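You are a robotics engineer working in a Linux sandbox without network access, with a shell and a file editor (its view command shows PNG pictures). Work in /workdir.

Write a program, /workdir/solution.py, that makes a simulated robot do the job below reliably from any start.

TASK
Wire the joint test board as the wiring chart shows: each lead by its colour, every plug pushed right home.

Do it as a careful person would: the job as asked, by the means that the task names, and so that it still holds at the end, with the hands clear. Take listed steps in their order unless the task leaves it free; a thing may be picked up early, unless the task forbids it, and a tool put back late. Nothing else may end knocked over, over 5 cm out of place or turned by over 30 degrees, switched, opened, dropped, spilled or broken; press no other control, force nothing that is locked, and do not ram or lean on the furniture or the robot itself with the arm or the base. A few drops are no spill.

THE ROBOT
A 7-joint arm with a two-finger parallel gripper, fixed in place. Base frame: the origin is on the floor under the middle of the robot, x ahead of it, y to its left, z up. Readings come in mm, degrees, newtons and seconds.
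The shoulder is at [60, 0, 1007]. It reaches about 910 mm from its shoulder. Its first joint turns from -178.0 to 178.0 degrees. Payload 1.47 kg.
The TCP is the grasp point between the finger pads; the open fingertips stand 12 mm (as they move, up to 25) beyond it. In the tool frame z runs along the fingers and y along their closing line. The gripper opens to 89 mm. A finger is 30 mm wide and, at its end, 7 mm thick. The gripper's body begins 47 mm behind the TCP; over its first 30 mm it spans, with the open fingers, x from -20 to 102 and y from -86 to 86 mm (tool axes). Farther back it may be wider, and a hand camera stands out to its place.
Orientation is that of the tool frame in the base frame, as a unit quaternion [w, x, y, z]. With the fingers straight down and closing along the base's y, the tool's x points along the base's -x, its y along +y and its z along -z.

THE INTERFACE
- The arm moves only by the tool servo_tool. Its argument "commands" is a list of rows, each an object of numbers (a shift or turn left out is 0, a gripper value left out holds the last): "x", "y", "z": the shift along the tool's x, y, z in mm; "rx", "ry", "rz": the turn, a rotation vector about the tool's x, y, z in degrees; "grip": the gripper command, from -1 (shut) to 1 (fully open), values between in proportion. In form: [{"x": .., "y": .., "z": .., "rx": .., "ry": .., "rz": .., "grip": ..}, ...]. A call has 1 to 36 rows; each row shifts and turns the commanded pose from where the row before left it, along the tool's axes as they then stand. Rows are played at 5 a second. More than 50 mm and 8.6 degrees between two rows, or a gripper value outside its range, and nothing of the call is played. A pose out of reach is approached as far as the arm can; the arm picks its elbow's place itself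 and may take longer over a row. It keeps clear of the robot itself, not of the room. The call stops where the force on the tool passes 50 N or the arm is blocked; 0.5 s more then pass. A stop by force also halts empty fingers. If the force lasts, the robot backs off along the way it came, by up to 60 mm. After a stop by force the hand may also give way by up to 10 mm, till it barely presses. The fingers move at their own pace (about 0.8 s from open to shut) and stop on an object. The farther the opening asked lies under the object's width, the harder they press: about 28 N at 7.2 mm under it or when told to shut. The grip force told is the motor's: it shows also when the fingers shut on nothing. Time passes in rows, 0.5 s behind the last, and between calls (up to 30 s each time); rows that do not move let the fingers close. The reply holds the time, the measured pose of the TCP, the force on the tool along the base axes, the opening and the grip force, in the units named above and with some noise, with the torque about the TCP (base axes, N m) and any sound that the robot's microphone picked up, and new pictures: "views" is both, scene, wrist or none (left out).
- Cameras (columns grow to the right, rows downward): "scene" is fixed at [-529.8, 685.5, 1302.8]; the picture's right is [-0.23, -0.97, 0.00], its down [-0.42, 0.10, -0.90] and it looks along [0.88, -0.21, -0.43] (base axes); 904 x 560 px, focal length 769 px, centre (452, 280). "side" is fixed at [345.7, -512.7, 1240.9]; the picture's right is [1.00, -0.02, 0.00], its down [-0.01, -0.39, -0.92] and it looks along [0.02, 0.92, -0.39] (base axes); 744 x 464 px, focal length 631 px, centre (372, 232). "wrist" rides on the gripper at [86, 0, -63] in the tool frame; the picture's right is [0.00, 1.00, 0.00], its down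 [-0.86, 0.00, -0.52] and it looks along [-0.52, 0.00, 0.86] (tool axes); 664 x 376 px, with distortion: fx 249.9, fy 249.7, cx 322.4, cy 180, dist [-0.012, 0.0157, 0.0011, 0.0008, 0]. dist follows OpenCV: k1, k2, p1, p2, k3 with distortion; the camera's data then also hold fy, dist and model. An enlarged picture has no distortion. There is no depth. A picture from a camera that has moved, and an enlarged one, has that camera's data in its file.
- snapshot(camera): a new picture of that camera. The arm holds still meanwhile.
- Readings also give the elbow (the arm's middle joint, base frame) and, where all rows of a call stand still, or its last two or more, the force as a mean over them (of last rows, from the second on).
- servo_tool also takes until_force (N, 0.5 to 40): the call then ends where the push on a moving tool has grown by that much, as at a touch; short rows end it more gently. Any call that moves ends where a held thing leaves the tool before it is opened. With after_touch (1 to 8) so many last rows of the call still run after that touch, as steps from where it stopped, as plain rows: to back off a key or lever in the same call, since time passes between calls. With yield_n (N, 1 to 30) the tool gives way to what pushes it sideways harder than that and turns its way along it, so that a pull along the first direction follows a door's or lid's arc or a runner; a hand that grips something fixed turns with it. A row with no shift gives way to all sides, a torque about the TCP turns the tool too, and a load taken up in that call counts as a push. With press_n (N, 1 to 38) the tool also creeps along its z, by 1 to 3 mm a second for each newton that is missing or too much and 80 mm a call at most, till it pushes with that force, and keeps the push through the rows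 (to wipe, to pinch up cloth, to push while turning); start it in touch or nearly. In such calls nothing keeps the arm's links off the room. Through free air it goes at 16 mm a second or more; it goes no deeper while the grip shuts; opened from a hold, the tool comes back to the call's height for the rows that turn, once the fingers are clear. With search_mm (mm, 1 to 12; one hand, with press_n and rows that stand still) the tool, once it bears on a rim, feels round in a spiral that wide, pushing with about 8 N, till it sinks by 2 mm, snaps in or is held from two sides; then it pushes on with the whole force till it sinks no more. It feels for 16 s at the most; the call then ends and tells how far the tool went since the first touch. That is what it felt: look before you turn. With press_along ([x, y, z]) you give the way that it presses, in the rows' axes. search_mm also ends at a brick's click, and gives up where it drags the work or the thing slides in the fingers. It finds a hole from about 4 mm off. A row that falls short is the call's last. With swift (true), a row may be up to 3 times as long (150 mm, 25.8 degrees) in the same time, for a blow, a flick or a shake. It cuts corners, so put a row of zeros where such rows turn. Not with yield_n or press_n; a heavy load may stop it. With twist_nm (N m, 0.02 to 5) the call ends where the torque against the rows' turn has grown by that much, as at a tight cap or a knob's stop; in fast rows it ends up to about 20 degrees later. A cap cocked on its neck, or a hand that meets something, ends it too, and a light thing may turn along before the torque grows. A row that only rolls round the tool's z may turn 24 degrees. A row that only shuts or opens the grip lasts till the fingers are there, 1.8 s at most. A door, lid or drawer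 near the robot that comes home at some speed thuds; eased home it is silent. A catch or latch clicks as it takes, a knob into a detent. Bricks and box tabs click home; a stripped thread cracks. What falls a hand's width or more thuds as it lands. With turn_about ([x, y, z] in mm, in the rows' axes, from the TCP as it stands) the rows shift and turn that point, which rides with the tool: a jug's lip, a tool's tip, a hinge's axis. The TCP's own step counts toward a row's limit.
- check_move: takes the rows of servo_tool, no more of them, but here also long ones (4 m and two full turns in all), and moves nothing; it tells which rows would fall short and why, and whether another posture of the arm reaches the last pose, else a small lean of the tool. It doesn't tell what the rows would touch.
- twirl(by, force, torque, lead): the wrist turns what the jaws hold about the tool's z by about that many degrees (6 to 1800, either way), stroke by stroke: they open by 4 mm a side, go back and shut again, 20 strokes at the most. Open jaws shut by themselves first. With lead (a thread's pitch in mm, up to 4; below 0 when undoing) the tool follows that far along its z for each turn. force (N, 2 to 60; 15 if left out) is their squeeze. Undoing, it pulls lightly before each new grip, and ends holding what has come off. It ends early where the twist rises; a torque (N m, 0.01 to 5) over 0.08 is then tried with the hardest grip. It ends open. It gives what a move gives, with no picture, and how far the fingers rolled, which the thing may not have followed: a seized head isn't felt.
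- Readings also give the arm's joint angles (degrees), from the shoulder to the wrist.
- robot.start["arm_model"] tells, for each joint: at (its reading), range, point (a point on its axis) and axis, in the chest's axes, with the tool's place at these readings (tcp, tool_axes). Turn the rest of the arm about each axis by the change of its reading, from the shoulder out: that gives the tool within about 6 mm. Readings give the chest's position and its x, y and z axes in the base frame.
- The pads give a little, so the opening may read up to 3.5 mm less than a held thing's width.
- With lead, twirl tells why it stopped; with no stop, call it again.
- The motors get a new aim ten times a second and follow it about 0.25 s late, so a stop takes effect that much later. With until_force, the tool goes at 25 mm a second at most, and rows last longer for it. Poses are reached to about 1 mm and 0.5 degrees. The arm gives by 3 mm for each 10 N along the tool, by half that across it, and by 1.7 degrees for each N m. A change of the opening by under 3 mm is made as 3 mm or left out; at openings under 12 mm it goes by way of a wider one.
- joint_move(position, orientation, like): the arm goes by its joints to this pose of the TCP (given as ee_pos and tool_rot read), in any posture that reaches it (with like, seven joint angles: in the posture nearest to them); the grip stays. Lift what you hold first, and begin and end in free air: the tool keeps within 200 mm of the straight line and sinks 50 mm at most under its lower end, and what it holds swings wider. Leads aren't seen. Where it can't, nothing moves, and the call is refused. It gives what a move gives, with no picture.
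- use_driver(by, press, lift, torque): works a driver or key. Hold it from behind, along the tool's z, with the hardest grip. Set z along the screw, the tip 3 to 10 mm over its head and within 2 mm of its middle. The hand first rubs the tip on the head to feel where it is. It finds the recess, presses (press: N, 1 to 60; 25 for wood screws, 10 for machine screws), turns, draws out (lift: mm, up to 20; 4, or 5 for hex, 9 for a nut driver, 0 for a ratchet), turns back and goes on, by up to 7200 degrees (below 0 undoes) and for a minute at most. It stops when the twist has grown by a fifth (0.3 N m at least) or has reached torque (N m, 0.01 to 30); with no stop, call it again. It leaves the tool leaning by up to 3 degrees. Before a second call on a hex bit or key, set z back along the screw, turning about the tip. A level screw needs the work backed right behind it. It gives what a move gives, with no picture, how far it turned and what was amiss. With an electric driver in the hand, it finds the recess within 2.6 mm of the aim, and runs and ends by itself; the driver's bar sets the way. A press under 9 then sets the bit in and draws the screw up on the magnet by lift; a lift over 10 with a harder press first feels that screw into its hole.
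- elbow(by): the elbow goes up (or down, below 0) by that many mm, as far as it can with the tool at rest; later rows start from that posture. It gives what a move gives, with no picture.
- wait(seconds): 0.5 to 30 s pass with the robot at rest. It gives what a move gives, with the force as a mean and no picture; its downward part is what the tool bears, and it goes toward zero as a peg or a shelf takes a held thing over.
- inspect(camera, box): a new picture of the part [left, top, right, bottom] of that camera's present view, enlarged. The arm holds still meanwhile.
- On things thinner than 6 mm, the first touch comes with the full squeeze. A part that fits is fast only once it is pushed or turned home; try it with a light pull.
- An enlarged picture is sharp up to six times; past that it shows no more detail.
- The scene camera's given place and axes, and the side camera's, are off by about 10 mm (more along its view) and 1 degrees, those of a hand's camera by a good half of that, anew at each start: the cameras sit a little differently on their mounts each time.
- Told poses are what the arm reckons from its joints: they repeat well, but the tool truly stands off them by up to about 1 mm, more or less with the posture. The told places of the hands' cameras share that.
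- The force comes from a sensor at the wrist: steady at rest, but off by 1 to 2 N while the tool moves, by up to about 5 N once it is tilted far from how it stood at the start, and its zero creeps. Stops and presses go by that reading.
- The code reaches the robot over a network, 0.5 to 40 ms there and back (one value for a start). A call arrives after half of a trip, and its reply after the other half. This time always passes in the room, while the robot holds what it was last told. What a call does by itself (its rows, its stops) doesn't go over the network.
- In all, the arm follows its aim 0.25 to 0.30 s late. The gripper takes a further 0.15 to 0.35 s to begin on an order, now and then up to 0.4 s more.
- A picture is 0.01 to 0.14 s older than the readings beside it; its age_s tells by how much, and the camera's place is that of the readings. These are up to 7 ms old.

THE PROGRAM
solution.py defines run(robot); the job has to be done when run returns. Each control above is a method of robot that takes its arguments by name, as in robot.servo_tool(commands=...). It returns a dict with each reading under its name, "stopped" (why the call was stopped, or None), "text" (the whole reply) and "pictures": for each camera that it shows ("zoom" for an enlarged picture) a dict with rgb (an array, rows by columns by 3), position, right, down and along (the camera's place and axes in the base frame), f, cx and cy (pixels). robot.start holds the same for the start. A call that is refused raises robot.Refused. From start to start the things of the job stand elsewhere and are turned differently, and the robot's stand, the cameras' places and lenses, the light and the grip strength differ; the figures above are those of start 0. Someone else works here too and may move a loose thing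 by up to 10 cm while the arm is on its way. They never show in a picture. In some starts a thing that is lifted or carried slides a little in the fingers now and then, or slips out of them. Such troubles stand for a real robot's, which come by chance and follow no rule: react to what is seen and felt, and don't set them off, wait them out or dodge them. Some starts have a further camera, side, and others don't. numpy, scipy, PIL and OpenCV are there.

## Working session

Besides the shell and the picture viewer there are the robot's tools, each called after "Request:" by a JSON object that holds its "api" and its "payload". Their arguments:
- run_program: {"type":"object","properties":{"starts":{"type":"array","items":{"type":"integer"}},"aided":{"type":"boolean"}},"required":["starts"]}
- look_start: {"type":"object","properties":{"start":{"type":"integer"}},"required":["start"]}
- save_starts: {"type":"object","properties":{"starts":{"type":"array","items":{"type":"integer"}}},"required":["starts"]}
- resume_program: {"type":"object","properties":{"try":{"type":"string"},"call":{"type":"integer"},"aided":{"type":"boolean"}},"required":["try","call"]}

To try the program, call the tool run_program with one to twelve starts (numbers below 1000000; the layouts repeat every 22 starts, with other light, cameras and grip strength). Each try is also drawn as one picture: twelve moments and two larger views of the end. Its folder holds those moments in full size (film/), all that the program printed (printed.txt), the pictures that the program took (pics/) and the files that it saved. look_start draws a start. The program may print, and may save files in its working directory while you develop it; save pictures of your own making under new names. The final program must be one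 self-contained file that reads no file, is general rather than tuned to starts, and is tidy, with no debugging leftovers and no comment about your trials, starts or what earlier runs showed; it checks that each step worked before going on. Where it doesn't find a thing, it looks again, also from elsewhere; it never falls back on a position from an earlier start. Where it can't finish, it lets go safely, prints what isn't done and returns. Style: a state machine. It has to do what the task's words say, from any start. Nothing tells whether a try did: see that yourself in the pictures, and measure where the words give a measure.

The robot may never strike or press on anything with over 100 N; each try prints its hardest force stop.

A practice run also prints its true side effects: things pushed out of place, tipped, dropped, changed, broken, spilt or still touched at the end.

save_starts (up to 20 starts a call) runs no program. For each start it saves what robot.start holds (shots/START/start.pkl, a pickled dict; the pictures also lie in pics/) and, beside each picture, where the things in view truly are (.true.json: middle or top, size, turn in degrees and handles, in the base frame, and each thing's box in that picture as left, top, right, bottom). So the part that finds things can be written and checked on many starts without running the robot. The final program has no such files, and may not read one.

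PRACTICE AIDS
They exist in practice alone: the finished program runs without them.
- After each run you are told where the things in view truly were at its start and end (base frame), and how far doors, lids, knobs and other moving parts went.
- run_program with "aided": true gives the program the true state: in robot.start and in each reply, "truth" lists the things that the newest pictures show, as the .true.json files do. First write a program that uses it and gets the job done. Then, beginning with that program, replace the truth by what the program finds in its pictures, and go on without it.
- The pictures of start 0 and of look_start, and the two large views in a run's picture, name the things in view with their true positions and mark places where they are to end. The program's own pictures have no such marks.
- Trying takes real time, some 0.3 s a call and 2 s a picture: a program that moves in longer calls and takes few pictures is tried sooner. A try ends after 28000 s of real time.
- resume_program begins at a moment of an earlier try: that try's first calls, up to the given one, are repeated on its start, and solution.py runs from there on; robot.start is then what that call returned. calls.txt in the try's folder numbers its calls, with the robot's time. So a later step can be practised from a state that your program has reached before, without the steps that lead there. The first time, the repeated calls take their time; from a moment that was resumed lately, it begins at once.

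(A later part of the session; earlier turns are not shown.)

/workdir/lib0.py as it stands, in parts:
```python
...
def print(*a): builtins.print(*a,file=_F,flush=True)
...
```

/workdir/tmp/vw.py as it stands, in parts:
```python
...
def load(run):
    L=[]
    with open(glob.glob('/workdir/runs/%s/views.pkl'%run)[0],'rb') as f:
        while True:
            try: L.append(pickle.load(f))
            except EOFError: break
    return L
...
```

```bash
cd /workdir && cat src/d_job.py
```

```text
# ----------------------------------------------------------------------------------- the job

LEAN = 28  # the fingers' best lean over a plug's cable: the hand then clears the board's other plugs
ARCHES = 205  # how high the wired cables stand over the table
GIVE = 4  # how far the wrist tilts under the push that a plug takes
TAIL_DROP, TAIL_REACH = 325, 60  # how far below and ahead of the fingers a lifted lead's other plug hangs

Grasp = namedtuple("Grasp", "cost plug frame tool")  # the kind of plug as it is gripped, its pose and the tool's
Seat = namedtuple("Seat", "plug pose")  # the kind of plug as it was gripped, and its pose in the board's frame


def grasp_of(plug, lean, depth):
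    """The tool in a plug's frame. The fingers end just behind its front face, depth mm past its underside."""
    c, s = math.cos(math.radians(lean)), math.sin(math.radians(lean))
    return Pose(turn(Y, -lean), [3 + FINGER_HALF_WIDTH * c + FINGER_TIP * s, 0,
                                 plug.height / 2 - 0.7 + depth - FINGER_TIP * c - FINGER_HALF_WIDTH * s])


class Job:
    """The state machine: each state is a method that returns the next one."""

    def __init__(self, robot):
        self.robot = robot
        self.arm = Arm(robot)
        self.board = self.table = None
        self.seated = {}  # socket: Seat
        self.tries = Counter()
        self.colour = self.socket = None  # the lead at work, and the socket that it goes to next
        self.expected = None  # where its loose plug should lie
        self.spots = []  # resting places that have been tried for that plug
        self.misses = []  # grasps of it that came to nothing
        self.views, self.others = [], []  # the views of the plug found, and the poses of those beside it
        self.grasp = None
        self.plug = self.held = None  # the kind of plug in the fingers, and its pose in the tool's frame
        self.target = None  # its pose when it is home
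        self.presses = 0  # how often it has failed to go home

    def run(self):
        state = self.survey
        try:
            while state:
                state = state()
        except self.robot.Refused as refusal:
            print(f"The robot refused an order: {refusal}")
            self.let_go()
            self.finish()

    # Helpers

    @property
    def anchor(self):
        """The socket that already holds the lead's other plug, if any."""
        return next((name for name in self.seated if WIRING[name] == self.colour), None)

    @property
    def ahead(self):
        """The level direction in which the fingers point at the socket."""
        return unit(self.over(0).axes[:, 2] * (1, 1, 0))

    @property
    def under_hand(self):
        return np.r_[self.arm.pose.place[:2], self.table.top]

    def holding(self):
        return abs(self.arm.width - self.plug.width) < 2.5

    def mark_obstacles(self, loose=()):
        self.table.set_plugs([self.board @ seat.pose for seat in self.seated.values()] + list(loose))

    def travel(self, goal, then=None, height=ARCHES):
        top = self.table.top if self.table else self.arm.kinematics.shoulder[2] - SHOULDER_OVER_TABLE
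        return self.arm.travel(goal, top + height, then)

    def viewpoint(self, target, axes, height, back=0, side=0):
        """The tool's pose that puts the camera that far over, behind and beside the target."""
        across = axes[:, 1]
        camera = target + height * UP + side * across - back * np.cross(UP, across)
        return Pose(axes, camera - axes @ self.arm.mount.place)

    def look_down(self, target, height, sides, span=None):
        """Views of the target from places side by side above it."""
        bearing, options = self.arm.kinematics.bearing(target), []
        for swing, tilt in itertools.product((0, 25, -25, 55, -55), (20, 8, 34, 48)):
            back = height * math.tan(math.radians(tilt - 20))
            poses = [self.viewpoint(target, attitude(bearing + swing, tilt), height, back, side) for side in sides]
            options.append((self.arm.strain(*poses) + abs(tilt - 20) / 4 + abs(swing) / 10, poses))
            if options[-1][0] < 8:
                break
        poses = sorted(min(options, key=lambda option: option[0])[1],
                       key=lambda pose: np.linalg.norm(pose.place - self.arm.pose.place))
        views = [self.arm.look(target, span) for pose in poses if self.travel(pose)]
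        for view in views if self.table else ():
            self.table.update(view)
        return views

    def let_go(self):
        """Eases any push, opens the fingers and draws them out from under the cable."""
        arm, self.held = self.arm, None
        if arm.reading["wrist_force"][2] > 14:
            arm.pull_up(4)
        arm.grip(OPENING)
        ends = [arm.pose.backed(distance).shifted(distance / 5 * UP) for distance in (100, 80, 60, 45)]
        arm.move(next(filter(arm.suits, ends), ends[-1]), step=16)

    def feel_height(self, board):
        """The table's height, by a light touch on the board; None if that is not felt where it should be."""
        arm = self.arm
        touch = board @ Pose(attitude(90, 0), BARE_SPOT + FINGER_TIP * UP)
        if not self.travel(touch.shifted(12 * UP), height=0):
            return None
        arm.move(touch.shifted(-9 * UP), step=1.2, until_force=5)
        stopped, rise = arm.reading["stopped"], arm.pose.place[2] + 1.6 - touch.place[2]  # the arm gives a little
        arm.move(touch.shifted(50 * UP), step=15)
        return board.place[2] + rise if stopped and abs(rise) < 7 else None

    def plan_insertion(self, plug, held, tail=None):
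        """The best way round for a plug, held so, to stand in its socket: (cost, the plug's pose) or None.

        The hand is to stay off the tail, the place of the lead's other plug.
        """
        swings = range(-75, 76, 15) if not plug.keyed else (0,) if plug == PLUGS[plug.colour] else (-90, 90)
        socket, options = np.array(SOCKETS[self.socket]), []
        for swing in swings:
            target = self.board @ Pose(attitude(90 + swing, 90), socket)
            tool = target @ held.inverse()
            heights = self.table.height_over(tool.outer(HAND))
            room = heights[HAND[:, 2] < 0].min()
            cost = 0.08 * abs(swing) + max(15 - room, 0)
            if not (self.anchor or plug.keyed):  # twisted to the left, the cable topples over and drags its end along
                cost += 0.2 * max(swing, 0)
            if tail is not None:
                apart = wrap(swing - 90 - azimuth_of(self.board.inner(tail) - socket))
                cost += 0.3 * max(55 - abs(apart), 0)
            if heights[HAND[:, 2] >= 0].min() > 0 and room > -3:
                options.append((cost, target, tool))
        best = None
        for cost, target, tool in sorted(options, key=lambda option: option[0]):
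            if best and cost > best[0]:
                break
            strain = self.arm.strain(tool, tool.shifted(60 * UP))
            if strain < MOST_STRAIN and not (best and cost + strain > best[0]):
                best = cost + strain, target
        return best

    def plan_grasp(self, pose, like=None, rolls=(0, -10, 10, -20, 20, -30, 30)):
        """The best Grasp of a plug that is free, within reach and lets it be plugged in, or None."""
        options, whole = [], PLUGS[self.colour]
        body = corners((0, BODY_LENGTH, -whole.width / 2, whole.width / 2, -whole.height / 2, whole.height / 2))
        underside = pose.outer(np.r_[body, [-whole.pin * X]])[:, 2].min()  # it may lie on something unseen
        for face, roll in itertools.product(range(0, 360, 90), rolls):
            frame = pose.turned(X, face + roll)
            plug = sideways(whole) if face % 180 else whole
            if frame.axes[2, 2] > 0.3:
                continue
            for lean, depth in itertools.product((LEAN, 24, 20, 16, 11, 5, 34), (6, 4.5, 3, 1.5, 0, -1.5, -3)):
                tool = frame @ grasp_of(plug, lean, depth)
                cost = (roll ** 2 / 28 + 20 * abs(frame.axes[2, 1]) + 0.8 * abs(lean - LEAN) + 0.7 * (6 - depth)
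                        + 4 * max(-depth, 0) + 8 * (plug != whole) + (tool.angle_to(like) / 4 if like else 0)
                        + sum(12 for miss in self.misses if miss.tool.angle_to(tool) < 7))
                options.append((cost, plug, lean, depth, frame, tool))
        best, reached, insertions = None, set(), {}
        for cost, plug, lean, depth, frame, tool in sorted(options, key=lambda option: option[0]):
            if best and cost > best.cost - 3:
                break
            if ((id(frame), lean) in reached or self.table.clearance(tool) < 0
                    or tool.outer(HAND)[:, 2].min() < underside - 1.5):
                continue
            reached.add((id(frame), lean))
            strain = self.arm.strain(tool, tool.backed(50))
            if strain < MOST_STRAIN and (plug, lean) not in insertions:
                insertions[plug, lean] = self.plan_insertion(plug, grasp_of(plug, lean, 1.5).inverse())
            if strain < MOST_STRAIN and insertions[plug, lean]:
                cost += (strain + insertions[plug, lean][0]) / 3
                if not (best and cost > best.cost):
                    best = Grasp(cost, plug, frame, tool)
        return best

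    def resting_place(self):
        """A place for the lead's other plug: bare, off the board, within reach and out of the hand's way."""
        table, cramp, span, drift = self.table, self.table.cramp(), self.plug.span, self.plug.drift
        socket = self.board.outer(np.multiply(SOCKETS[self.socket], (1, 1, 0)))
        plan = self.plan_insertion(self.plug, self.held)
        hand = wrap(plan[1].azimuth + 180 - table.yaw) if plan else -90
        options = []
        for bearing in range(-68, 33, 4):
            way = heading(table.yaw + bearing)
            pick = Pose(attitude(table.yaw + bearing + 180, 12), socket + (span - 40) * way + 30 * UP)
            cost = (0.15 * abs(bearing + drift) + 0.4 * max(55 - abs(bearing - hand), 0)
                    + min(self.arm.strain(pick), 60) / 2)
            slide = socket + turn(UP, drift * np.array([0.4, 0.7, 1])) @ (span * way)
            if drift and not table.at(table.mat, slide).any():  # only the mat stops it from sliding far round
                cost += 20
            for farther in (0, 15, 30, 45):
                spot = socket + (span + farther) * way
                tried = sum(max(30 - np.linalg.norm(spot - other), 0) for other in self.spots)
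                room = table.at(cramp, spot) + 0.5 * table.at(cramp, spot - 25 * way)
                options.append((cost + room + 0.4 * farther + 0.5 * tried, spot))
        return min(options, key=lambda option: option[0])[1]

    def is_loose(self, fit):
        """Whether a plug that was seen may be the lead's loose one."""
        place = self.board.inner(fit.pose.outer(MIDDLE))
        misses = sum(np.linalg.norm(miss.frame.place - fit.pose.place) < 10 for miss in self.misses)
        return (misses < (3 if fit.score > 0.72 else 1)
                and all(np.linalg.norm((place - SOCKETS[name]) * (1, 1, 0.3)) > 20 for name in self.seated)
                and not (self.anchor and np.linalg.norm(place - SOCKETS[self.anchor]) > 370))

    def look_closer(self):
        """Plans the grasp anew with a view from here. Tells whether the plug is still there to be taken."""
        plug, frame = PLUGS[self.colour], self.grasp.frame
        guess = frame if self.grasp.plug == plug else frame.turned(X, 90)
        view = PlugView(self.arm.look(guess.outer(MIDDLE), 120), plug, self.board)
        fit = fit_any_roll(self.views + [view], guess)
        shifted = fit_nearby(view, fit.pose)
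        if shifted.score > max(fit.scores[-1] + 0.15, 0.65):
            self.views, fit = [], shifted
        self.views.append(view)
        grasp = fit.scores[-1] > 0.45 and self.plan_grasp(fit.pose, self.grasp.tool)
        self.grasp = grasp or self.grasp
        return bool(grasp)

    def sight_socket(self):
        """Sets the target right by the socket plates that show near it."""
        view, shifts = self.arm.look(self.target.place), []
        for name, pixel in find_plates(view, self.board, SOCKETS.keys() - self.seated.keys(), 5).items():
            socket = self.board.outer(SOCKETS[name])
            if np.linalg.norm(socket - self.target.place) < 130:
                shifts.append(view.on_level(pixel, socket[2]) - socket)
        if shifts:
            self.target = self.target.shifted(np.median(shifts, 0))

    def over(self, height):
        """The tool's pose that holds the plug's tip so high over its socket, leaning against the wrist's give."""
        plug = self.target.turned(Y, -GIVE / 2, -self.plug.pin * X)
        return plug.shifted((self.plug.pin + height) * UP) @ self.held.inverse()

    def press_home(self):
        """Feels for the hole and pushes; if the plug jams halfway, rights it under a harder push."""
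        arm = self.arm
        if arm.press_down(23, search_mm=4):
            return True
        if not self.holding() or arm.pose.place[2] > self.over(-3).place[2]:
            return False
        lean = Rotation.from_matrix((self.over(0).inverse() @ arm.pose).axes).as_rotvec(degrees=True)[1]
        return arm.press_down(30, -lean - GIVE / 4, turn_about=self.held.place.tolist())

    def is_fast(self):
        """Whether the plug in the fingers stays in its socket under a light pull."""
        height = self.arm.pose.place[2]
        self.arm.pull_up(4)
        self.arm.pull_up(5)
        return self.arm.pose.place[2] < height + 1.2

    def take_seated(self, name):
        """Takes hold of the plug in that socket. Tells whether there is one; None if it can't be reached."""
        seat = self.seated.pop(name)
        self.mark_obstacles()
        self.seated[name], self.colour, self.socket, self.misses = seat, seat.plug.colour, name, []
        pose = (self.board @ seat.pose).turned(X, 0 if seat.plug == PLUGS[self.colour] else 90)
        grasp = self.plan_grasp(pose, rolls=[0])
        self.arm.grip(OPENING)
        if not (grasp and self.travel(grasp.tool.backed(50), grasp.tool)):
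            return None
        if not self.arm.move(grasp.tool, step=6, until_force=10):
            self.let_go()
            return None
        self.arm.grip(0)
        self.plug, self.held = grasp.plug, grasp.tool.inverse() @ grasp.frame
        return self.holding()

    # States

    def survey(self):
        """Finds the board and measures it, and with it the wrist camera's mounting."""
        self.tries["survey"] += 1
        if self.tries["survey"] > 4:
            return self.finish
        arm, shoulder = self.arm, self.arm.kinematics.shoulder
        guess = spot_board(View(self.robot.snapshot(camera="scene")["pictures"]["scene"]), shoulder)
        places = [pose.place for pose in (guess, self.board) if pose]
        places += [shoulder + 540 * heading(bearing) - SHOULDER_OVER_TABLE * UP for bearing in (60, 10, 110, -40)]
        arm.grip(0)
        for place in places:
            views = self.look_down(place, 400, [0], 750)
            board = views and spot_board(views[0], shoulder)
            if board:
                break
        else:
            return self.survey
        middle = board.outer([0, 0, 45])
        bearing = arm.kinematics.bearing(middle)
        for swing, tilt, back, side in ((-35, 15, -20, -60), (-10, 45, 150, -50), (15, 38, 90, 110), (40, 22, 10, 40)):
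            if self.travel(arm.eased(self.viewpoint(middle, attitude(bearing + swing, tilt), 290, back, side))):
                views.append(arm.look(middle, 420))
        free = [name for name in SOCKETS if name not in self.seated]
        known_error = arm.mount_error if self.board else None
        for reach in (13, 5, 2):
            sightings = [(view, find_plates(view, board, free, reach)) for view in views[1:]]
            if sum(len(plates) for _, plates in sightings) < 5:
                return self.choose if self.board else self.survey
            board, error, misfit = fit_board(board, sightings, known_error)
        if misfit > 0.7:
            return self.survey
        height = self.table.top if self.table else self.feel_height(board)
        if height is not None:
            board = board.shifted((height - board.place[2]) * UP)
            board, error, _ = fit_board(board, sightings, known_error, height_slack=0.1)
        arm.mount_error, arm.gain, self.board, self.table = error, views[0].gain, board, Table(board)
        views[0].pose = views[0].told @ error
        self.table.update(views[0])
        return self.map_table

    def map_table(self):
        """Looks beside the board for the mat that the leads lie on."""
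        for local in ((280, -60, 0), (-300, -60, 0)):
            self.look_down(self.board.outer(local), 400, [0])
            if self.table.mat_middle() is not None:
                break
        return self.choose

    def choose(self):
        """Takes up the next socket that lacks its plug."""
        self.tries["survey"] = self.presses = 0
        for name, colour in WIRING.items():
            if name not in self.seated and self.tries[colour] < 18:
                if colour != self.colour:
                    self.expected, self.spots, self.misses = None, [], []
                self.colour, self.socket = colour, name
                self.tries[colour] += 1
                return self.find
        return self.check

    def find(self):
        """Looks for a loose plug of the lead, first where it should be and then farther afield."""
        if self.anchor and len(self.misses) >= 3:
            return self.unplug
        places = [] if self.expected is None else [(self.expected, 460)]
        if self.anchor:
            socket = np.array(SOCKETS[self.anchor]) * (1, 1, 0)
            shifts = (170, 90, 0), (90, -90, 0), (-110, -90, 0), (-50, 90, 0)
            places += [(self.board.outer(socket + shift), 540) for shift in shifts]
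        else:
            mat = self.table.mat_middle()
            places += [] if mat is None else [(mat - 40 * self.board.axes[:, 1], 520)]
            places += [(self.board.outer(local), 540)
                       for local in ((220, -110, 0), (0, -90, 0), (480, -60, 0), (260, 90, 0), (0, 90, 0))]
        for place, span in places:
            plug = PLUGS[self.colour]
            self.views = [PlugView(view, plug, self.board) for view in self.look_down(place, 320, (-110, 110), span)]
            fits = find_plugs(self.views, self.table, place, span) if len(self.views) == 2 else []
            fits, options = [fit for fit in fits if self.is_loose(fit)], []
            for fit in fits:
                others = [other.pose for other in fits if other is not fit and other.score > 0.7]
                self.mark_obstacles(others)
                grasp = self.plan_grasp(fit.pose)
                if grasp:
                    beside = [plug.first * (other.place - fit.pose.place) @ self.board.axes[:, 0] for other in others]
                    wrong_end = any(0 < distance < 80 for distance in beside)
                    options.append((grasp.cost + 150 * max(0.8 - fit.score, 0) + 18 * wrong_end, grasp, others))
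            if options:
                _, self.grasp, self.others = min(options, key=lambda option: option[0])
                self.expected = self.grasp.frame.place
                return self.pick
            if self.anchor and any(fit.score > 0.75 for fit in fits):
                break
        if self.anchor:
            return self.unplug
        self.tries[self.colour] += 3
        self.expected, self.misses = None, []
        return self.choose

    def pick(self):
        """Comes close, makes sure of how the plug lies now and takes it."""
        arm = self.arm
        self.mark_obstacles(self.others)
        arm.grip(OPENING)
        ready = self.travel(self.grasp.tool.backed(50), self.grasp.tool) and self.look_closer()
        for _ in range(3):
            before = self.grasp.tool
            if ready and before.angle_to(arm.pose) > 15:
                ready = arm.move(arm.pose.shifted(20 * UP)) and self.travel(before.backed(50), before, 30)
            ready = ready and arm.move(before.backed(18), step=12) and self.look_closer()
            if not ready or np.linalg.norm(before.place - self.grasp.tool.place) < 7:
                break
        else:
            ready = False
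        if ready and arm.move(self.grasp.tool.backed(14), self.grasp.tool, step=5, until_force=10):
            arm.grip(0)
            self.plug, frame = self.grasp.plug, self.grasp.frame
            if abs(arm.width - self.plug.height) < abs(arm.width - self.plug.width):
                self.plug = sideways(self.plug)
            if abs(arm.width - self.plug.width) < 1:
                self.held = arm.pose.inverse() @ frame
                self.held.place[1] = 0
                return self.carry if self.anchor else self.lay_tail
        self.misses.append(self.grasp)
        self.let_go()
        return self.choose

    def lay_tail(self):
        """Lifts the lead by its first plug till the other one hangs free, and lays that down near the socket."""
        arm, table, start, span = self.arm, self.table, self.arm.pose, self.plug.span
        spot = self.resting_place()
        self.spots.append(spot)
        offset = (spot - self.board.outer(SOCKETS[self.socket])) * (1, 1, 0)
        inward = -unit(offset)
        # Held as it will be plugged in, the cable stays untwisted; but a flat plug is to tip onto its broad side.
        plan = not self.plug.keyed and self.plan_insertion(self.plug, self.held, spot)
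        bearing = arm.kinematics.bearing(spot)
        azimuth = bearing + np.clip(wrap((plan[1].azimuth if plan else azimuth_of(-inward)) - bearing), -125, 125)
        below = spot - TAIL_REACH * heading(azimuth)
        above, *arc = (arm.eased(Pose(attitude(azimuth, tilt), below + way * inward + height * UP))
                       for tilt, way, height in ((0, 0, TAIL_DROP + 55), (0, 0, TAIL_DROP),
                                                 (7, 0.7 * span - 60, 0.7 * span + 150), (15, span - 45, 190)))
        high = Pose(attitude(start.azimuth, 0), np.r_[start.place[:2], table.top + TAIL_DROP + 55])
        stages = [([start.shifted(30 * UP), arm.eased(high.shifted(30 * self.board.axes[:, 1]))],
                   dict(step=5, until_force=15)),
                  ([above], dict(step=26, ease=12)), (arc, dict(step=12, ease=8))]
        for poses, options in stages:
            arm.move(*poses, **options)
            if not self.holding():
                return self.dropped
            if arm.reading["stopped"]:
                return self.put_back
        self.expected, self.misses = spot - offset + turn(UP, self.plug.drift) @ offset, []
        return self.carry

    def carry(self):
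        """Turns the plug upright and brings it to its socket; a second plug from the hand's side, off its cable."""
        arm = self.arm
        if self.anchor:
            arm.move(arm.pose.shifted(35 * UP), step=10)
        self.mark_obstacles()
        tail = None if self.anchor else self.expected
        plan = self.holding() and self.plan_insertion(self.plug, self.held, tail)
        there = False
        if plan:
            self.target = plan[1]
            stops = [self.over(50).shifted(-back * self.ahead) for back in ((60, 30, 0) if self.anchor else (0,))]
            stop = next((stop for stop in stops if arm.strain(stop) < MOST_STRAIN), stops[-1])
            there = self.travel(stop, self.over(0), 105)
        if not self.holding():
            return self.dropped
        if not there:
            return self.put_back
        self.sight_socket()
        return self.insert

    def insert(self):
        """Sees how the plug sits in the fingers, sets it upright over the socket and presses it home."""
        arm, aside = self.arm, 26 * self.plug.keyed * self.board.axes[:, 0]  # a flat pin shows best over a plain top
        arm.move(self.over(20).shifted(aside), step=5, until_force=10)
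        guess = arm.pose @ self.held
        fit = fit_held(PlugView(arm.look(guess.outer(MIDDLE), 76), self.plug, self.board, held=True), guess)
        if fit.score > 0.5:
            self.held = arm.pose.inverse() @ fit.pose
        way = [self.over(12), self.over(3)]
        if self.presses:  # a cable may lie on the socket: the pin sweeps it away
            sweep = turn(UP, (0, 0, 90, -90)[self.presses]) @ self.ahead
            way = [self.over(height).shifted(shift * sweep) for height, shift in ((14, -15), (2, -15), (2, 12), (2, 0))]
        fits = self.holding() and self.table.clearance(self.over(-self.plug.pin)) > -4
        if fits and arm.move(*way, step=4, until_force=10) and self.press_home() and self.is_fast():
            self.seated[self.socket] = Seat(self.plug, self.board.inverse() @ self.target)
            self.misses = []
            self.let_go()
            return self.choose
        arm.move(arm.pose.shifted(35 * UP), step=3)
        self.presses += 1
        if not self.holding():
            return self.dropped
        return self.carry if fits and self.presses < 4 else self.put_back

    def put_back(self):
        """Takes the plug back to where it was picked up and lays it down, to begin anew."""
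        arm, place = self.arm, self.grasp.tool
        self.travel(place.shifted(60 * UP), place, 105)
        height = self.table.height_over(arm.pose.outer(HAND)).min()
        arm.move(arm.pose.shifted(-max(height - 1, 0) * UP), step=4, until_force=4)
        self.expected = self.under_hand
        self.misses.append(self.grasp)
        self.let_go()
        return self.survey

    def dropped(self):
        """The plug has slipped out of the fingers: it is to be looked for under them."""
        self.expected, self.misses = self.under_hand, []
        self.let_go()
        return self.choose

    def unplug(self):
        """The lead's loose plug can't be had where it lies: draws the other one again, to lay it down anew."""
        arm, name = self.arm, self.anchor
        taken = self.take_seated(name)
        if taken is None:
            return self.choose
        drawn = arm.pose.shifted(30 * UP)
        if taken and not (arm.move(drawn, step=1.2) or arm.move(drawn, step=1.2)):
            self.let_go()
            return self.choose
        del self.seated[name]
        if not self.holding():
            return self.dropped
        self.travel(arm.eased(Pose(attitude(arm.pose.azimuth, 10), arm.pose.place + 50 * UP)), height=105)
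        return self.lay_tail

    def check(self):
        """Looks at the finished board, and tries each plug that isn't seen to be home."""
        self.tries["check"] += 1
        if self.tries["check"] > 3 or not self.seated:
            return self.finish
        views = self.look_down(self.board.outer([0, 0, 60]), 290, (-130, 130), 480)
        for name, seat in list(self.seated.items()):
            if self.tries[name] or looks_home(views, seat, self.board):
                continue
            self.tries[name] += 1
            taken = self.take_seated(name)
            if taken is None:
                continue
            if taken and self.is_fast():
                self.let_go()
                return self.check
            del self.seated[name]
            self.tries[name] = 0
            return self.carry if taken else self.dropped
        return self.finish

    def finish(self):
        """Takes the hand clear and tells what isn't done."""
        if self.table:
            self.travel(self.arm.eased(Pose(self.arm.pose.axes, self.under_hand + (ARCHES + 120) * UP)))
        for name, colour in WIRING.items():
            if name not in self.seated:
                print(f"Not done: no {colour} plug is home in {name}.")


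def run(robot):
    Job(robot).run()
```

```bash
cd /workdir && cat src/dev_log.py src/dev_resume.py; cat tmp/t40.py tmp/t42.py tmp/t43.py; cat tmp/ed.py; ls; ls tmp | head -100
```

```text
# ---- DEV logging
import pickle, time, builtins, traceback
_F = open('dbg.txt', 'a')
def log(*a): builtins.print(*a, file=_F, flush=True)
_P = open('views.pkl', 'ab')
np.set_printoptions(precision=1, suppress=True, linewidth=200)
JOB = None
def _extra(r): return [l[:110] for l in r['text'].split('\n') if l.split(':')[0] not in ('time_s','ee_pos','tool_rot','wrist_force','wrist_torque','width','grip_force','joint angles','elbow','chest position','chest axes',"joints allow a turn about the tool's z of",'mean force')]
def _truth(colour=None):
    return [t for t in JOB.arm.reading.get('truth', []) if t['name'].endswith(' plug') and (colour is None or t['name'] == colour + ' plug')]
def _b(p): return (JOB.board.inner(p) if JOB.board else np.array(p)).round().astype(int).tolist()
def _tl(): return [(_b(t['centre']), t.get('yaw'), t.get('tilt')) for t in _truth(JOB.colour)] if JOB.colour else ''
NCALL = [0]
class _Robot:
    def __init__(s, r): s._r = r; s.start = r.start; s.Refused = r.Refused
    def __getattr__(s, name):
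        f = getattr(s._r, name)
        def g(**k):
            NCALL[0] += 1
            try: d = f(**k)
            except s.Refused as e:
                log('    #%d REFUSED' % NCALL[0], name, str(e)[:200], np.round(k.get('like', []))); raise
            if name in ('inspect', 'snapshot', 'wait'): return d
            JOB.arm.reading = d
            tag = {'joint_move': 'leg', 'servo_tool': 'press' if 'press_n' in k else 'grip' if list(k.get('commands', [{}])[0]) == ['grip'] else 'move'}.get(name, name)
            J = np.round(d['joint angles']).astype(int); p = JOB.arm.pose
            off = ' OFF%d' % np.abs(J - k['like']).max() if 'like' in k and np.abs(J - k['like']).max() > 25 else ''
            log('    #%d' % NCALL[0], tag + off, d['time_s'], _b(d['ee_pos']), 'az%.0f t%.0f' % (wrap(p.azimuth - (JOB.table.yaw if JOB.table else 0)), np.degrees(np.arcsin(p.axes[2, 0]))), 'J', J.tolist(), 'F%.0f' % np.linalg.norm(d['wrist_force']), 'w', d['width'], _extra(d) or '', _tl())
            return d
        return g
_look = Arm.look
NPIC = [0]
def look(self, target=None, span=None):
    v = _look(self, target, span)
    raw = np.clip(np.rint(v.rgb / v.gain), 0, 255).astype(np.uint8)
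    pz = lambda p: None if p is None else (p.axes, p.place)
    pickle.dump(dict(n=NPIC[0], state=JOB.state_name, colour=JOB.colour, socket=JOB.socket, png=cv2.imencode('.png', raw)[1], told=pz(v.told), f=v.focal, centre=v.centre, gain=v.gain,
        err=pz(self.mount_error), tool=pz(self.pose), width=self.width, truth=_truth(), target=target, span=span, board=pz(JOB.board), held=pz(JOB.held), plug=pz(JOB.grasp and JOB.grasp.frame), kind=JOB.plug and tuple(JOB.plug),
        seated={k: (tuple(p.plug), pz(p.pose)) for k, p in JOB.seated.items()}, time=self.reading['time_s']), _P); _P.flush()
    log('    look', NPIC[0], span); NPIC[0] += 1
    return v
Arm.look = look
def _pl(p):
    q = JOB.board.inverse() @ p
    return '%s az%.0f lean%.0f roll%.0f' % (_b(p.outer([11, 0, 0])), azimuth_of(q.axes[:, 0]), np.degrees(np.arcsin(np.clip(q.axes[2, 0], -1, 1))), np.degrees(np.arctan2(q.axes[2, 1], -q.axes[2, 2])))
def _th(h): return np.degrees(np.arcsin(-h.axes[2, 0]))
def _spy(name, show, owner=None):
    f = getattr(owner, name) if owner else globals()[name]
    def g(*a, **k):
        r = f(*a, **k); log('   >', name, show(r, *a)); return r
    setattr(owner, name, g) if owner else globals().__setitem__(name, g)
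_spy('find_plugs', lambda r, *a: ['%.2f %s' % (f.score, _pl(f.pose)) for f in r])
_spy('fit_nearby', lambda r, v, g: 'alone %.2f %s | joint %s' % (r.score, _pl(r.pose), _pl(g)))
_spy('fit_held', lambda r, v, g: '%.2f theta %.0f from %.0f' % (r.score, _th(JOB.arm.pose.inverse() @ r.pose), _th(JOB.arm.pose.inverse() @ g)) + ' tip moved %s' % (JOB.arm.pose.inner(r.pose.outer([-12, 0, 0])) - JOB.arm.pose.inner(g.outer([-12, 0, 0]))))
_spy('is_fast', lambda r, j: r, Job)
_spy('looks_home', lambda r, v, s, b: '%s %s' % (s.plug.colour, r))
_spy('plan_grasp', lambda r, *a: r and 'cost %.0f w%d %s theta %.0f depth %.1f' % (r.cost, r.plug.width, _pl(r.frame), _th(r.tool.inverse() @ r.frame), (r.frame.inner(r.tool.outer([15, 0, 25]))[2] - r.plug.height / 2 + .7)), Job)
_spy('look_closer', lambda r, j: '%s views %d' % (r, len(j.views)), Job)
_spy('sight_socket', lambda r, j: 'shift %s swing %.0f' % (j.board.inner(j.target.place) - SOCKETS[j.socket], wrap(j.target.azimuth - j.table.yaw - 90)), Job)
_move = Arm.move
def move(self, *p, **k):
    r = _move(self, *p, **k)
    if k.get('ease') == 12 and SWING and 'truth' in self.reading:
        for _ in range(5):
            self.wait(0.7); log('    swing', self.reading['time_s'], _tl())
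    return r
Arm.move = move
SWING, LIMIT = False, 1500
_spy('feel_height', lambda r, j, b: '%s seen %.1f' % (r, b.place[2]), Job)
_spy('resting_place', lambda r, *a: _b(r), Job)
def run(robot):
    global JOB
    self = JOB = Job(_Robot(robot))
    state = self.survey; trace = []
    if 'RESUME' in globals(): state = RESUME(self)
    while state and self.arm.reading['time_s'] < LIMIT:
        self.state_name = state.__name__
        t = time.process_time()
        log('##', state.__name__, self.colour, self.socket, self.arm.reading['time_s'])
        try: nxt = state()
        except Exception:
            log(traceback.format_exc()); builtins.print('CRASH', traceback.format_exc()[-160:]); return
        if time.process_time() - t > 5: log('  cpu %.1f' % (time.process_time() - t))
        if state.__name__ == 'survey' and self.board: log('board', self.board.place, round(self.table.yaw, 2), 'err', self.arm.mount_error.place, Rotation.from_matrix(self.arm.mount_error.axes).as_rotvec(degrees=True))
        if state.__name__ == 'map_table': cv2.imwrite('map.png', (np.dstack([self.table.bare, self.table.mat, self.table.blocks > 0]) * 255).astype(np.uint8).transpose(1, 0, 2)[::-1])
        if state.__name__ in ('put_back', 'set_down', 'dropped', 'unplug', 'survey') or state.__name__ in ('pick', 'check') and nxt.__name__ == 'choose': trace.append('%s:%s@%.0f' % (state.__name__, self.colour, self.arm.reading['time_s']))
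        state = nxt
        if 'RESUME' in globals() and STOP(self, state): break
    builtins.print('t', self.arm.reading['time_s'], *trace)

# ---- DEV resume: /workdir/tmp/resume.json = {"time": [run, state, stop-after-n-states]}
import json, re
_run = run
def run(robot):
    global RESUME, LIMIT
    cfg = json.load(open('/workdir/tmp/resume.json'))
    t = robot.start['time_s']; name, state, secs = cfg[min(cfg, key=lambda k: abs(float(k) - t))]
    LIMIT = t + secs
    first = pickle.load(open('/workdir/shots/%d/start.pkl' % (int(name.split('start')[1]) % 22), 'rb'))
    L = []
    with open('/workdir/runs/%s/views.pkl' % name, 'rb') as f:
        while True:
            try: L.append(pickle.load(f))
            except EOFError: break
    d = [v for v in L if v['time'] <= t + 0.5][-1]; nx = [v for v in L if v['time'] > t + 0.5][0]
    class R:
        start = first; Refused = robot.Refused
        def __getattr__(s, n): return getattr(robot, n)
    def RESUME(j):
        j.arm.reading = robot.start; j.arm.mount_error = Pose(*d['err']); j.arm.gain = d['gain']
        j.board = Pose(*d['board']); j.table = Table(j.board)
        m = cv2.imread('/workdir/runs/%s/map.png' % name)[::-1].transpose(1, 0, 2) > 0
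        j.table.bare, j.table.mat = m[..., 0].copy(), m[..., 1].copy(); j.table.ground = np.maximum(j.table.blocks, j.table.mat * MAT_HEIGHT)
        j.seated = {k: Seat(Plug(*p[:len(Plug._fields)]), Pose(*q)) for k, (p, q) in nx['seated'].items()}
        j.colour, j.socket = d['colour'], d['socket']; j.mark_obstacles()
        if state != 'choose':
            j.plug = Plug(*nx['kind'][:len(Plug._fields)]); j.plug = PLUGS[j.colour] if j.plug.width == PLUGS[j.colour].width else sideways(PLUGS[j.colour])
            j.held = Pose(*nx['held']); j.grasp = Grasp(0, j.plug, j.arm.pose @ j.held, j.arm.pose)
        return getattr(j, state)
    _run(R())
def STOP(j, state): return state and state.__name__ in ('unplug', 'pick', 'check') and j.anchor and STOP_AT_PICK
STOP_AT_PICK = True
import sys,pickle,numpy as np,glob,os,cv2
from vw import load
G={}; exec(''.join(open('/workdir/src/'+f).read() for f in('a_base.py','b_table.py','c_plugs.py','d_job.py')),G); globals().update(G)
np.set_printoptions(precision=0,suppress=True,linewidth=200)
def view(d):
    rgb=cv2.imdecode(d['png'],1)
    ax,pl=d['told']; pic=dict(rgb=rgb,right=ax[:,0],down=ax[:,1],along=ax[:,2],position=pl,f=d['f'],cx=d['centre'][0],cy=d['centre'][1])
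    v=View(pic,Pose(*d['err']),d['gain']); tool=Pose(*d['tool'])
    v.clear[v.cover([tool.outer(corners(b)) for b in finger_boxes(d['width'])])]=0
    return v
def job(run,upto):
    L=load(run)
    class R: start=pickle.load(open('/workdir/shots/%d/start.pkl'%(int(run.split('start')[1])%22),'rb'))
    j=Job(R); j.board=Pose(*L[-1]['board']); j.table=Table(j.board)
    for d in L:
        if d['state'] in('map_table','find') or d['n']==0: j.table.update(view(d) if d['n'] else view({**d,'err':L[-1]['err'],'gain':L[-1]['gain']}))
        if upto(d): break
    j.seated={k:Seat(Plug(*p),Pose(*q)) for k,(p,q) in d['seated'].items()}; j.colour,j.socket=d['colour'],d['socket']; j.mark_obstacles()
    return j,d
if __name__=='__main__':
  for run in sys.argv[1:]:
    j,d=job(run,lambda d:d['state']=='carry' and d['colour']=='grey'); j.plug=PLUGS['grey']; j.held=Pose(*d['held'])
    t=j.table; cr=t.cramp(); so=j.board.outer([0,50,0]); print(run,'yaw %.0f'%t.yaw, j.board.inner(j.resting_place()))
    B=range(-44,25,8); print('   b',np.array(B))
    print('   strain',np.array([j.arm.strain(Pose(attitude(t.yaw+b+180,12),so+180*heading(t.yaw+b)+30*UP)) for b in B]))
    print('   room',np.array([t.at(cr,so+220*heading(t.yaw+b))+.5*t.at(cr,so+195*heading(t.yaw+b)) for b in B]), 'mat',np.array([t.at(t.mat,so+220*heading(t.yaw+b)) for b in B])*1)
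from t40 import *
import time
from mont import mont
th=lambda h:np.degrees(np.arcsin(-h.axes[2,0]))
L=load('034_start91'); ims=[]
for i in (27,29,31,33,45):
    d=L[i]; v=view(d); tool=Pose(*d['tool']); plug=Plug(*d['kind']); board=Pose(*d['board']); pv=PlugView(v,plug,board,held=True)
    guess=tool@Pose(*L[27]['held']); side,middle=guess.axes[:,1],guess.outer(MIDDLE); across=unit(np.cross(side,middle-v.pose.place))
    R=[]
    for a in range(-21,57,7):
        fs=[fit_plug([pv],guess.turned(Y,a,MIDDLE).shifted(s*across+o*side),(1.5,2,1.5,1,8,1),2.5) for s in np.linspace(-7.5,7.5,7) for o in(-1.2,1.2)]
        R.append(best_fit(fs))
    print(i,' '.join('%.0f:%.2f'%(th(tool.inverse()@f.pose),f.score) for f in R))
    f=best_fit(R); print('   mid',tool.inner(f.pose.outer(MIDDLE)),'guess',tool.inner(middle))
    im=np.clip(v.rgb*1.6,0,255).astype(np.uint8).copy(); p,_=pv.outline(f.pose)
    for q in v.project(f.pose.outer(p)): cv2.circle(im,tuple(int(x) for x in q),1,(0,255,0),-1)
    ims.append(im[:,170:500])
mont(ims,5,'/workdir/tmp/m1.png')
from t40 import *
import os
from multiprocessing import Pool
cv2.setNumThreads(1)
th=lambda h:np.degrees(np.arcsin(-h.axes[2,0]))
def one(a):
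    run,i=a; L=load(run); d=L[i]; v=view(d); tool=Pose(*d['tool']); p=d['kind']
    plug=PLUGS[p[0]] if p[1]==PLUGS[p[0]].width else sideways(PLUGS[p[0]])
    pv=PlugView(v,plug,Pose(*d['board']),held=True); guess=tool@Pose(*d['held'])
    side,middle=guess.axes[:,1],guess.outer(MIDDLE); across=unit(np.cross(side,middle-v.pose.place))
    true=None
    if d['truth']:
        t=min(d['truth'],key=lambda t:np.linalg.norm(t['centre']-tool.place)); true=(t['centre'],t.get('tilt'))
    out=[]
    for a in range(-56,15,7):
        for s in np.linspace(-7.5,7.5,7):
            for o in(-1.2,1.2):
                f=fit_plug([pv],guess.turned(Y,a,MIDDLE).shifted(s*across+o*side),(1.5,2,1.5,1,8,1),2.5)
                pts,n=pv.outline(f.pose); miss,st,_=pv.edges(f.pose,pts,n,0.9)
                out.append((a,f.score,th(tool.inverse()@f.pose),f.pose.angle_to(guess),np.linalg.norm(f.pose.outer(MIDDLE)-middle),miss.astype('f2'),st.astype('f2'),f.pose.axes,f.pose.place,pts.astype('f2')))
    return dict(run=run,i=i,colour=p[0],guess=th(tool.inverse()@guess),true=true,fits=out,tool=d['tool'],pin=plug.pin)
if __name__=='__main__':
    jobs=[]
    for r in sorted(glob.glob('/workdir/runs/0[123]*')):
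        run=os.path.basename(r)
        if run[:3] in('017','019','020','021','022','023','034'):
            for d in load(run):
                if d['state']=='insert' and d['span']==76 and (d['colour']=='grey' or run[:3] in('017','019','021')): jobs.append((run,d['n']))
    print(len(jobs))
    with Pool(os.cpu_count()) as P: R=P.map(one,jobs,4)
    pickle.dump(R,open('held.pkl','wb'))
A,B,C,D,L=['/workdir/src/'+f for f in ('a_base.py','b_table.py','c_plugs.py','d_job.py','dev_log.py')]
def sub(path, old, new):
    s=open(path).read(); assert s.count(old)==1, (path, s.count(old), old[:60]); open(path,'w').write(s.replace(old,new))
def span(path, a, b, new):
    s=open(path).read(); i=s.index(a); j=s.index(b,i) if b else len(s); open(path,'w').write(s[:i]+new+s[j:])
e1.py
e2.py
e3.py
e4.py
e5.py
e6.py
e7.py
lib0.py
mk.sh
pics
runs
shots
solution.py
src
start0
tmp
ba0.py
boards.pkl
cal.pkl
dbg.txt
dv.py
ed.py
f1.txt
f2.txt
f_0.txt
f_12.txt
f_15.txt
f_18.txt
f_2.txt
f_20.txt
f_21.txt
f_4.txt
f_9.txt
fake.py
lay.py
lay2.py
m1.png
m2.png
mont.py
pr.py
resume.json
s1.txt
s2.sh
sh.sh
show.py
sm.py
smoke.py
src_014
src_015
src_017
src_020
src_021
src_034
t10.py
t11.py
t12.py
t13.py
t14.py
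t15.py
t16.py
t17.py
t18.py
t19.py
t2.py
t20.py
t21.py
t22.py
t23.py
t24.py
t25.py
t26.py
t27.py
t28.py
t29.py
t3.py
t30.py
t31.py
t32.py
t33.py
t34.py
t35.py
t36.py
t37.py
t38.py
t39.py
t4.py
t40.py
t41.py
t42.py
t43.py
t5.py
t6.py
t7.py
t8.py
t9.py
t_board.py
tl.py
views.pkl
vw.py
```

```bash
cd /workdir/tmp && (OMP_NUM_THREADS=1 OPENBLAS_NUM_THREADS=1 nohup python3 t43.py > t43.out 2>&1 &) ; python3 sm.py 034_start91 2>&1 | cut -c1-220 | head -60; ls ../runs | tr '\n' ' '
```

```text
== 034_start91
SURVEY
38 red POWE F[0.96 [475,-66,16]L1;0.96 [427,-60,16]L0] +3 +4 (c5 th28 d-0.0 w13.9) spot[30,-135] S:[-2.1 -0.3 -0. ] sw0 H0.98/28 SNAP
118 red 24 F[0.89 [16,-129,15]L43] +3 +4 (c9 th28 d6.0 w13.9) S:[-1.1 -0.8 -0. ] sw45 H1.00/26 SNAP
172 gre JOIN F[0.92 [288,-43,16]L0;0.84 [241,-37,19]L-13] +3 +4 (c4 th28 d-0.0 w16.0) spot[218,19] S:[-0.7 -1.1 -0. ] sw0 H0.85/27 SNAP
264 gre DRIV F[0.91 [217,180,9]L11] UNPLUG <pop> spot[211,-11] S:[-0.8 -0. -0. ] sw0 H0.81/37 nosnap nosnap S:[-1.3 -0.2 -0. ] sw0 H0.73/36 nosnap nosnap S:[-1.3 -0.1 -0. ] sw0 H0.68/35 nosnap nosnap S:[-1.4 -0.2 -0. ] s
501 gre JOIN F[0.94 [288,-38,21]L-13;0.89 [205,20,10]L15] +3 +4 (c20 th28 d-3.0 w16.0) spot[220,50] S:[-0.9 -1. -0. ] sw0 H0.88/27 SNAP
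584 gre DRIV F[] F[0.80 [152,36,17]L28;0.62 [8,56,78]L74] UNPLUG <pop> spot[218,81] S:[-1.5 -0.2 -0. ] sw0 H0.85/26 SNAP
678 gre DRIV F[] F[0.75 [151,33,17]L-11;0.60 [8,56,77]L73] F[0.76 [153,36,17]L25;0.58 [7,46,64]L-42] LOST(None)
725 gre DRIV F[0.80 [153,37,17]L28] LOST(None)
756 gre DRIV F[0.81 [153,37,16]L29] LOST(None)
789 gre DRIV UNPLUG <pop> spot[215,-46] S:[-1.5 -0.2 -0. ] sw0 H0.87/26 SNAP
873 gre DRIV F[0.81 [150,35,19]L35] LOST(None)
906 gre DRIV F[0.84 [150,34,19]L33;0.57 [3,49,63]L-32] LOST(None)
939 gre DRIV F[0.84 [150,34,19]L34] LOST(None)
969 gre DRIV UNPLUG <pop> spot[211,111] S:[-1.6 -0. -0. ] sw0 H0.88/25 SNAP
1050 gre DRIV F[] F[0.76 [153,71,16]L29;0.61 [13,59,84]L72] UNPLUG <pop> spot[240,-19] S:[-1.5 -0. -0. ] sw0 H0.86/23 SNAP
1145 gre DRIV F[0.83 [151,33,19]L36] LOST(None)
1176 gre DRIV F[0.82 [151,33,18]L33;0.59 [4,48,78]L79] UNPLUG <pop> spot[212,-82] S:[-1.5 -0.2 -0. ] sw0 H0.87/26 SNAP
1266 gre DRIV F[0.78 [151,37,17]L33] UNPLUG <pop> spot[248,15] S:[-1.5 -0.1 -0. ] sw0 H0.84/24 SNAP
1358 gre DRIV F[0.80 [154,25,17]L28] UNPLUG <pop> spot[250,50] S:[-1.3 -0.3 -0. ] sw0 H0.84/23 SNAP
1447 gre DRIV F[0.56 [126,81,62]L58] LOST(c19 th28 d1.5)
1475 yel CHA F[0.97 [382,-55,17]L-1;0.91 [361,-58,17]L-0] F[0.97 [360,-58,17]L1;0.96 [382,-55,17]L-2] F[] F[0.93 [382,-55,16]L2;0.93 [361,-58,17]L1] F[0.92 [360,-57,16]L-2;0.88 [381,-55,16]L-1] F[]
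003_start0 004_start0 005_start0 006_start0 007_start0 008_start0 009_start0 010_start1 010_start12 010_start3 010_start4 010_start5 010_start6 010_start7 010_start9 011_start0 012_start0 012_start12 012_start2 012_start21 013_start0 013_start12 013_start15 013_start18 013_start2 013_start21 014_start0 014_start12 014_start15 014_start18 014_start2 014_start21 015_start0 015_start12 015_start14 015_start15 015_start18 015_start2 015_start21 015_start3 016_start0 016_start14 016_start2 016_start21 017_start15 017_start18 017_start2 017_start3 018_start3 019_start25 019_start26 019_start30 019_start34 019_start36 019_start40 020_start23 020_start27 020_start29 020_start32 020_start38 020_start41 020_start42 020_start47 021_start33 021_start39 021_start44 021_start51 021_start56 021_start60 021_start62 021_start64 022_start66 022_start69 022_start80 022_start82 023_start104 023_start68 023_start72 023_start75 023_start78 023_start79 023_start81 023_start88 024_start78 025_start78 026_start78 027_start78 028_start78 029_start78 030_start78 031_start78 032_start78 033_start78 034_start100 034_start102 034_start110 034_start126 034_start67 034_start70 034_start71 034_start73 034_start74 034_start76 034_start77 034_start91 
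```

```bash
cd /workdir/tmp && python3 - <<'E'
from vw import load
L=load('034_start91')
for d in L:
    if d['state']=='find': print(d['n'],d['colour'],d['socket'],round(d['time']),end=' | ')
E
cat vw.py; grep -n "put_back" -A14 ../runs/034_start91/dbg.txt | cut -c1-200 | head -40; python3 sm.py 034_start91 | grep "^264"
```

```text
6 red POWER 41 | 7 red POWER 44 | 12 red 24 V OUT 124 | 13 red 24 V OUT 127 | 18 grey JOINT ENCODER 179 | 19 grey JOINT ENCODER 183 | 24 grey DRIVE ENCODER 271 | 25 grey DRIVE ENCODER 274 | 40 grey JOINT ENCODER 504 | 41 grey JOINT ENCODER 506 | 46 grey DRIVE ENCODER 591 | 47 grey DRIVE ENCODER 594 | 48 grey DRIVE ENCODER 596 | 49 grey DRIVE ENCODER 599 | 52 grey DRIVE ENCODER 685 | 53 grey DRIVE ENCODER 688 | 54 grey DRIVE ENCODER 690 | 55 grey DRIVE ENCODER 693 | 56 grey DRIVE ENCODER 699 | 57 grey DRIVE ENCODER 702 | 59 grey DRIVE ENCODER 733 | 60 grey DRIVE ENCODER 735 | 62 grey DRIVE ENCODER 764 | 63 grey DRIVE ENCODER 768 | 67 grey DRIVE ENCODER 880 | 68 grey DRIVE ENCODER 883 | 70 grey DRIVE ENCODER 913 | 71 grey DRIVE ENCODER 916 | 73 grey DRIVE ENCODER 944 | 74 grey DRIVE ENCODER 947 | 78 grey DRIVE ENCODER 1056 | 79 grey DRIVE ENCODER 1059 | 80 grey DRIVE ENCODER 1062 | 81 grey DRIVE ENCODER 1064 | 84 grey DRIVE ENCODER 1152 | 85 grey DRIVE ENCODER 1155 | 87 grey DRIVE ENCODER 1182 | 88 grey DRIVE ENCODER 1184 | 91 grey DRIVE ENCODER 1273 | 92 grey DRIVE ENCODER 1275 | 95 grey DRIVE ENCODER 1364 | 96 grey DRIVE ENCODER 1367 | 99 grey DRIVE ENCODER 1454 | 100 grey DRIVE ENCODER 1456 | 102 yellow CH A 1483 | 103 yellow CH A 1486 | 104 yellow CH A 1491 | 105 yellow CH A 1494 | 106 yellow CH A 1499 | 107 yellow CH A 1503 | 108 yellow CH A 1508 | 109 yellow CH A 1510 | 110 yellow CH A 1515 | 111 yellow CH A 1518 | 112 yellow CH A 1523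 | 113 yellow CH A 1526 | import pickle,cv2,sys,glob,numpy as np
sys.path.insert(0,'/workdir/tmp'); from mont import mont
def load(run):
    L=[]
    with open(glob.glob('/workdir/runs/%s/views.pkl'%run)[0],'rb') as f:
        while True:
            try: L.append(pickle.load(f))
            except EOFError: break
    return L
if __name__=='__main__':
    cols=int(sys.argv[1]); W=int(sys.argv[2]); ims=[]
    for a in sys.argv[3:]:
        run,sel=a.split(':'); L=load(run)
        idx=[i for i,d in enumerate(L) if d['state']==sel] if sel.isalpha() else eval('['+sel+']')
        for i in idx:
            d=L[i]; im=cv2.imdecode(d['png'],1)[...,::-1]; im=cv2.resize(im,(W,W*376//664),interpolation=cv2.INTER_AREA).copy()
            cv2.putText(im,'%s %d %s %s'%(run[-8:],i,d['state'],d['colour']),(3,12),0,0.45,(0,255,255),1); ims.append(im)
    mont(ims,cols,'/workdir/tmp/m1.png')
255:## put_back grey JOINT ENCODER 457.7
256-    #201 leg 458.6 [8, 43, 133] az91 t51 J [43, 26, 28, 113, -109, 26, 116] F1 w 16.0  []
257-    #202 leg 460.2 [102, 20, 140] az66 t38 J [58, 24, 18, 108, -67, 58, 86] F2 w 16.0  []
258-    #203 leg 461.7 [196, -3, 139] az70 t3 J [55, 32, 9, 88, -31, 80, 48] F1 w 16.0  []
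259-    #204 leg 463.4 [290, -26, 135] az83 t-28 J [40, 40, 1, 72, 0, 95, 3] F1 w 16.0  []
260-    #206 move 466.4 [290, -26, 98] az83 t-28 J [40, 42, 1, 75, 0, 91, 3] F1 w 16.0  []
261-    #207 move 470.0 [291, -25, 48] az83 t-28 J [40, 46, 1, 77, 0, 85, 3] F3 w 16.0 ['stopped in row 15: the force on the tool changed by as much as was asked; the commanded pose now lies on the r'
262-    #208 grip 471.1 [290, -25, 47] az83 t-28 J [40, 46, 1, 77, 0, 85, 3] F1 w 32.0  []
263-    #209 move 472.9 [295, 11, 133] az83 t-28 J [40, 52, 2, 52, 0, 104, 3] F1 w 32.0  []
264-## survey grey JOINT ENCODER 472.9
265-    #211 grip 474.4 [295, 12, 134] az83 t-28 J [40, 52, 2, 52, 0, 104, 3] F1 w 0.0  []
266-    #212 leg 475.6 [295, 11, 234] az83 t-17 J [40, 36, 2, 62, 0, 99, 3] F1 w 0.0  []
267-    #213 leg 478.1 [26, -25, 310] az113 t20 J [66, 3, 2, 105, 0, 52, 0] F1 w 0.0  []
268-    look 34 750
269-    #216 leg 481.9 [-66, -33, 251] az79 t15 J [78, 18, 4, 92, -14, 61, 52] F1 w 0.0  []
264 gre DRIV F[0.91 [217,180,9]L11] UNPLUG <pop> spot[211,-11] S:[-0.8 -0. -0. ] sw0 H0.81/37 nosnap nosnap S:[-1.3 -0.2 -0. ] sw0 H0.73/36 nosnap nosnap S:[-1.3 -0.1 -0. ] sw0 H0.68/35 nosnap nosnap S:[-1.4 -0.2 -0. ] sw0 H0.67/35 nosnap nosnap PUT_BACK SURVEY
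```

```bash
cd /workdir/tmp && python3 vw.py 2 664 034_start91:18,40,102,103
```

```text
(no output)
```

View /workdir/tmp/m1.png

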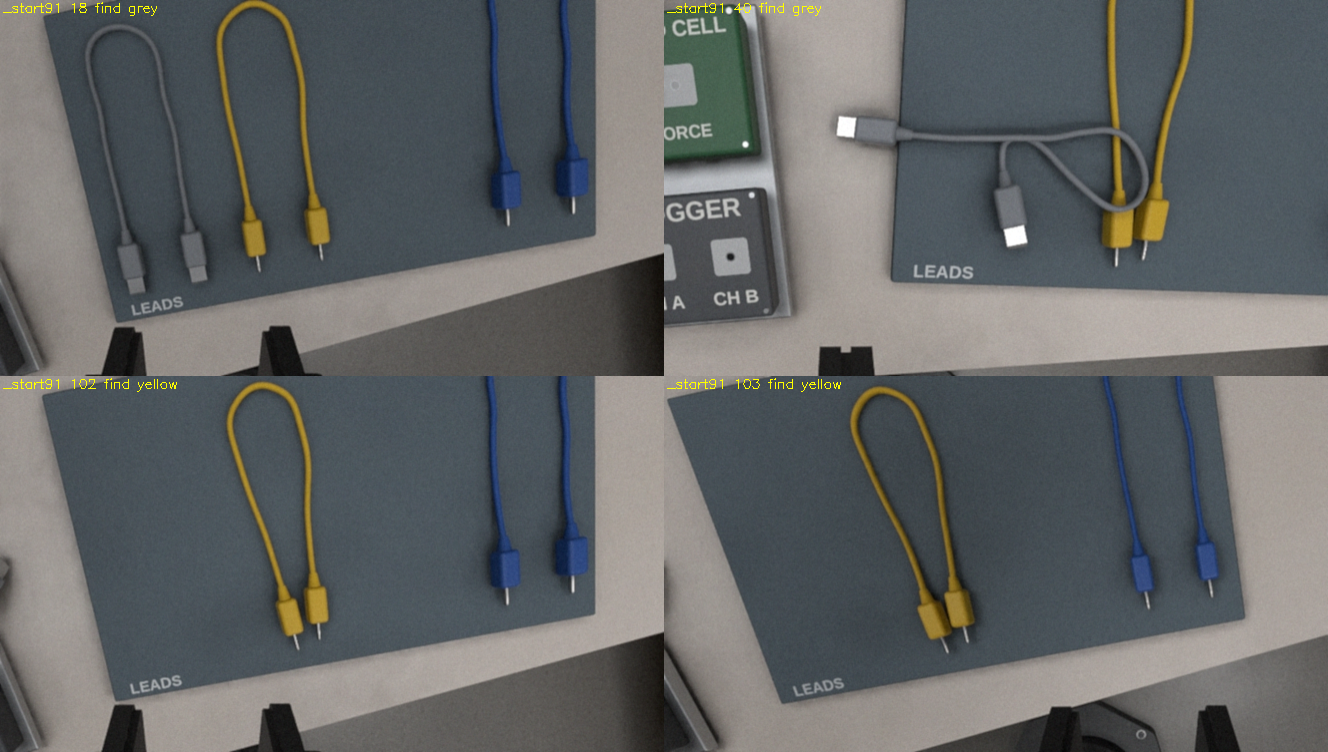

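```bash
cd /workdir/tmp && python3 vw.py 3 520 034_start91:24,25,41,48,49,60,68,81,92; cat t43.out
```

```text
272
```

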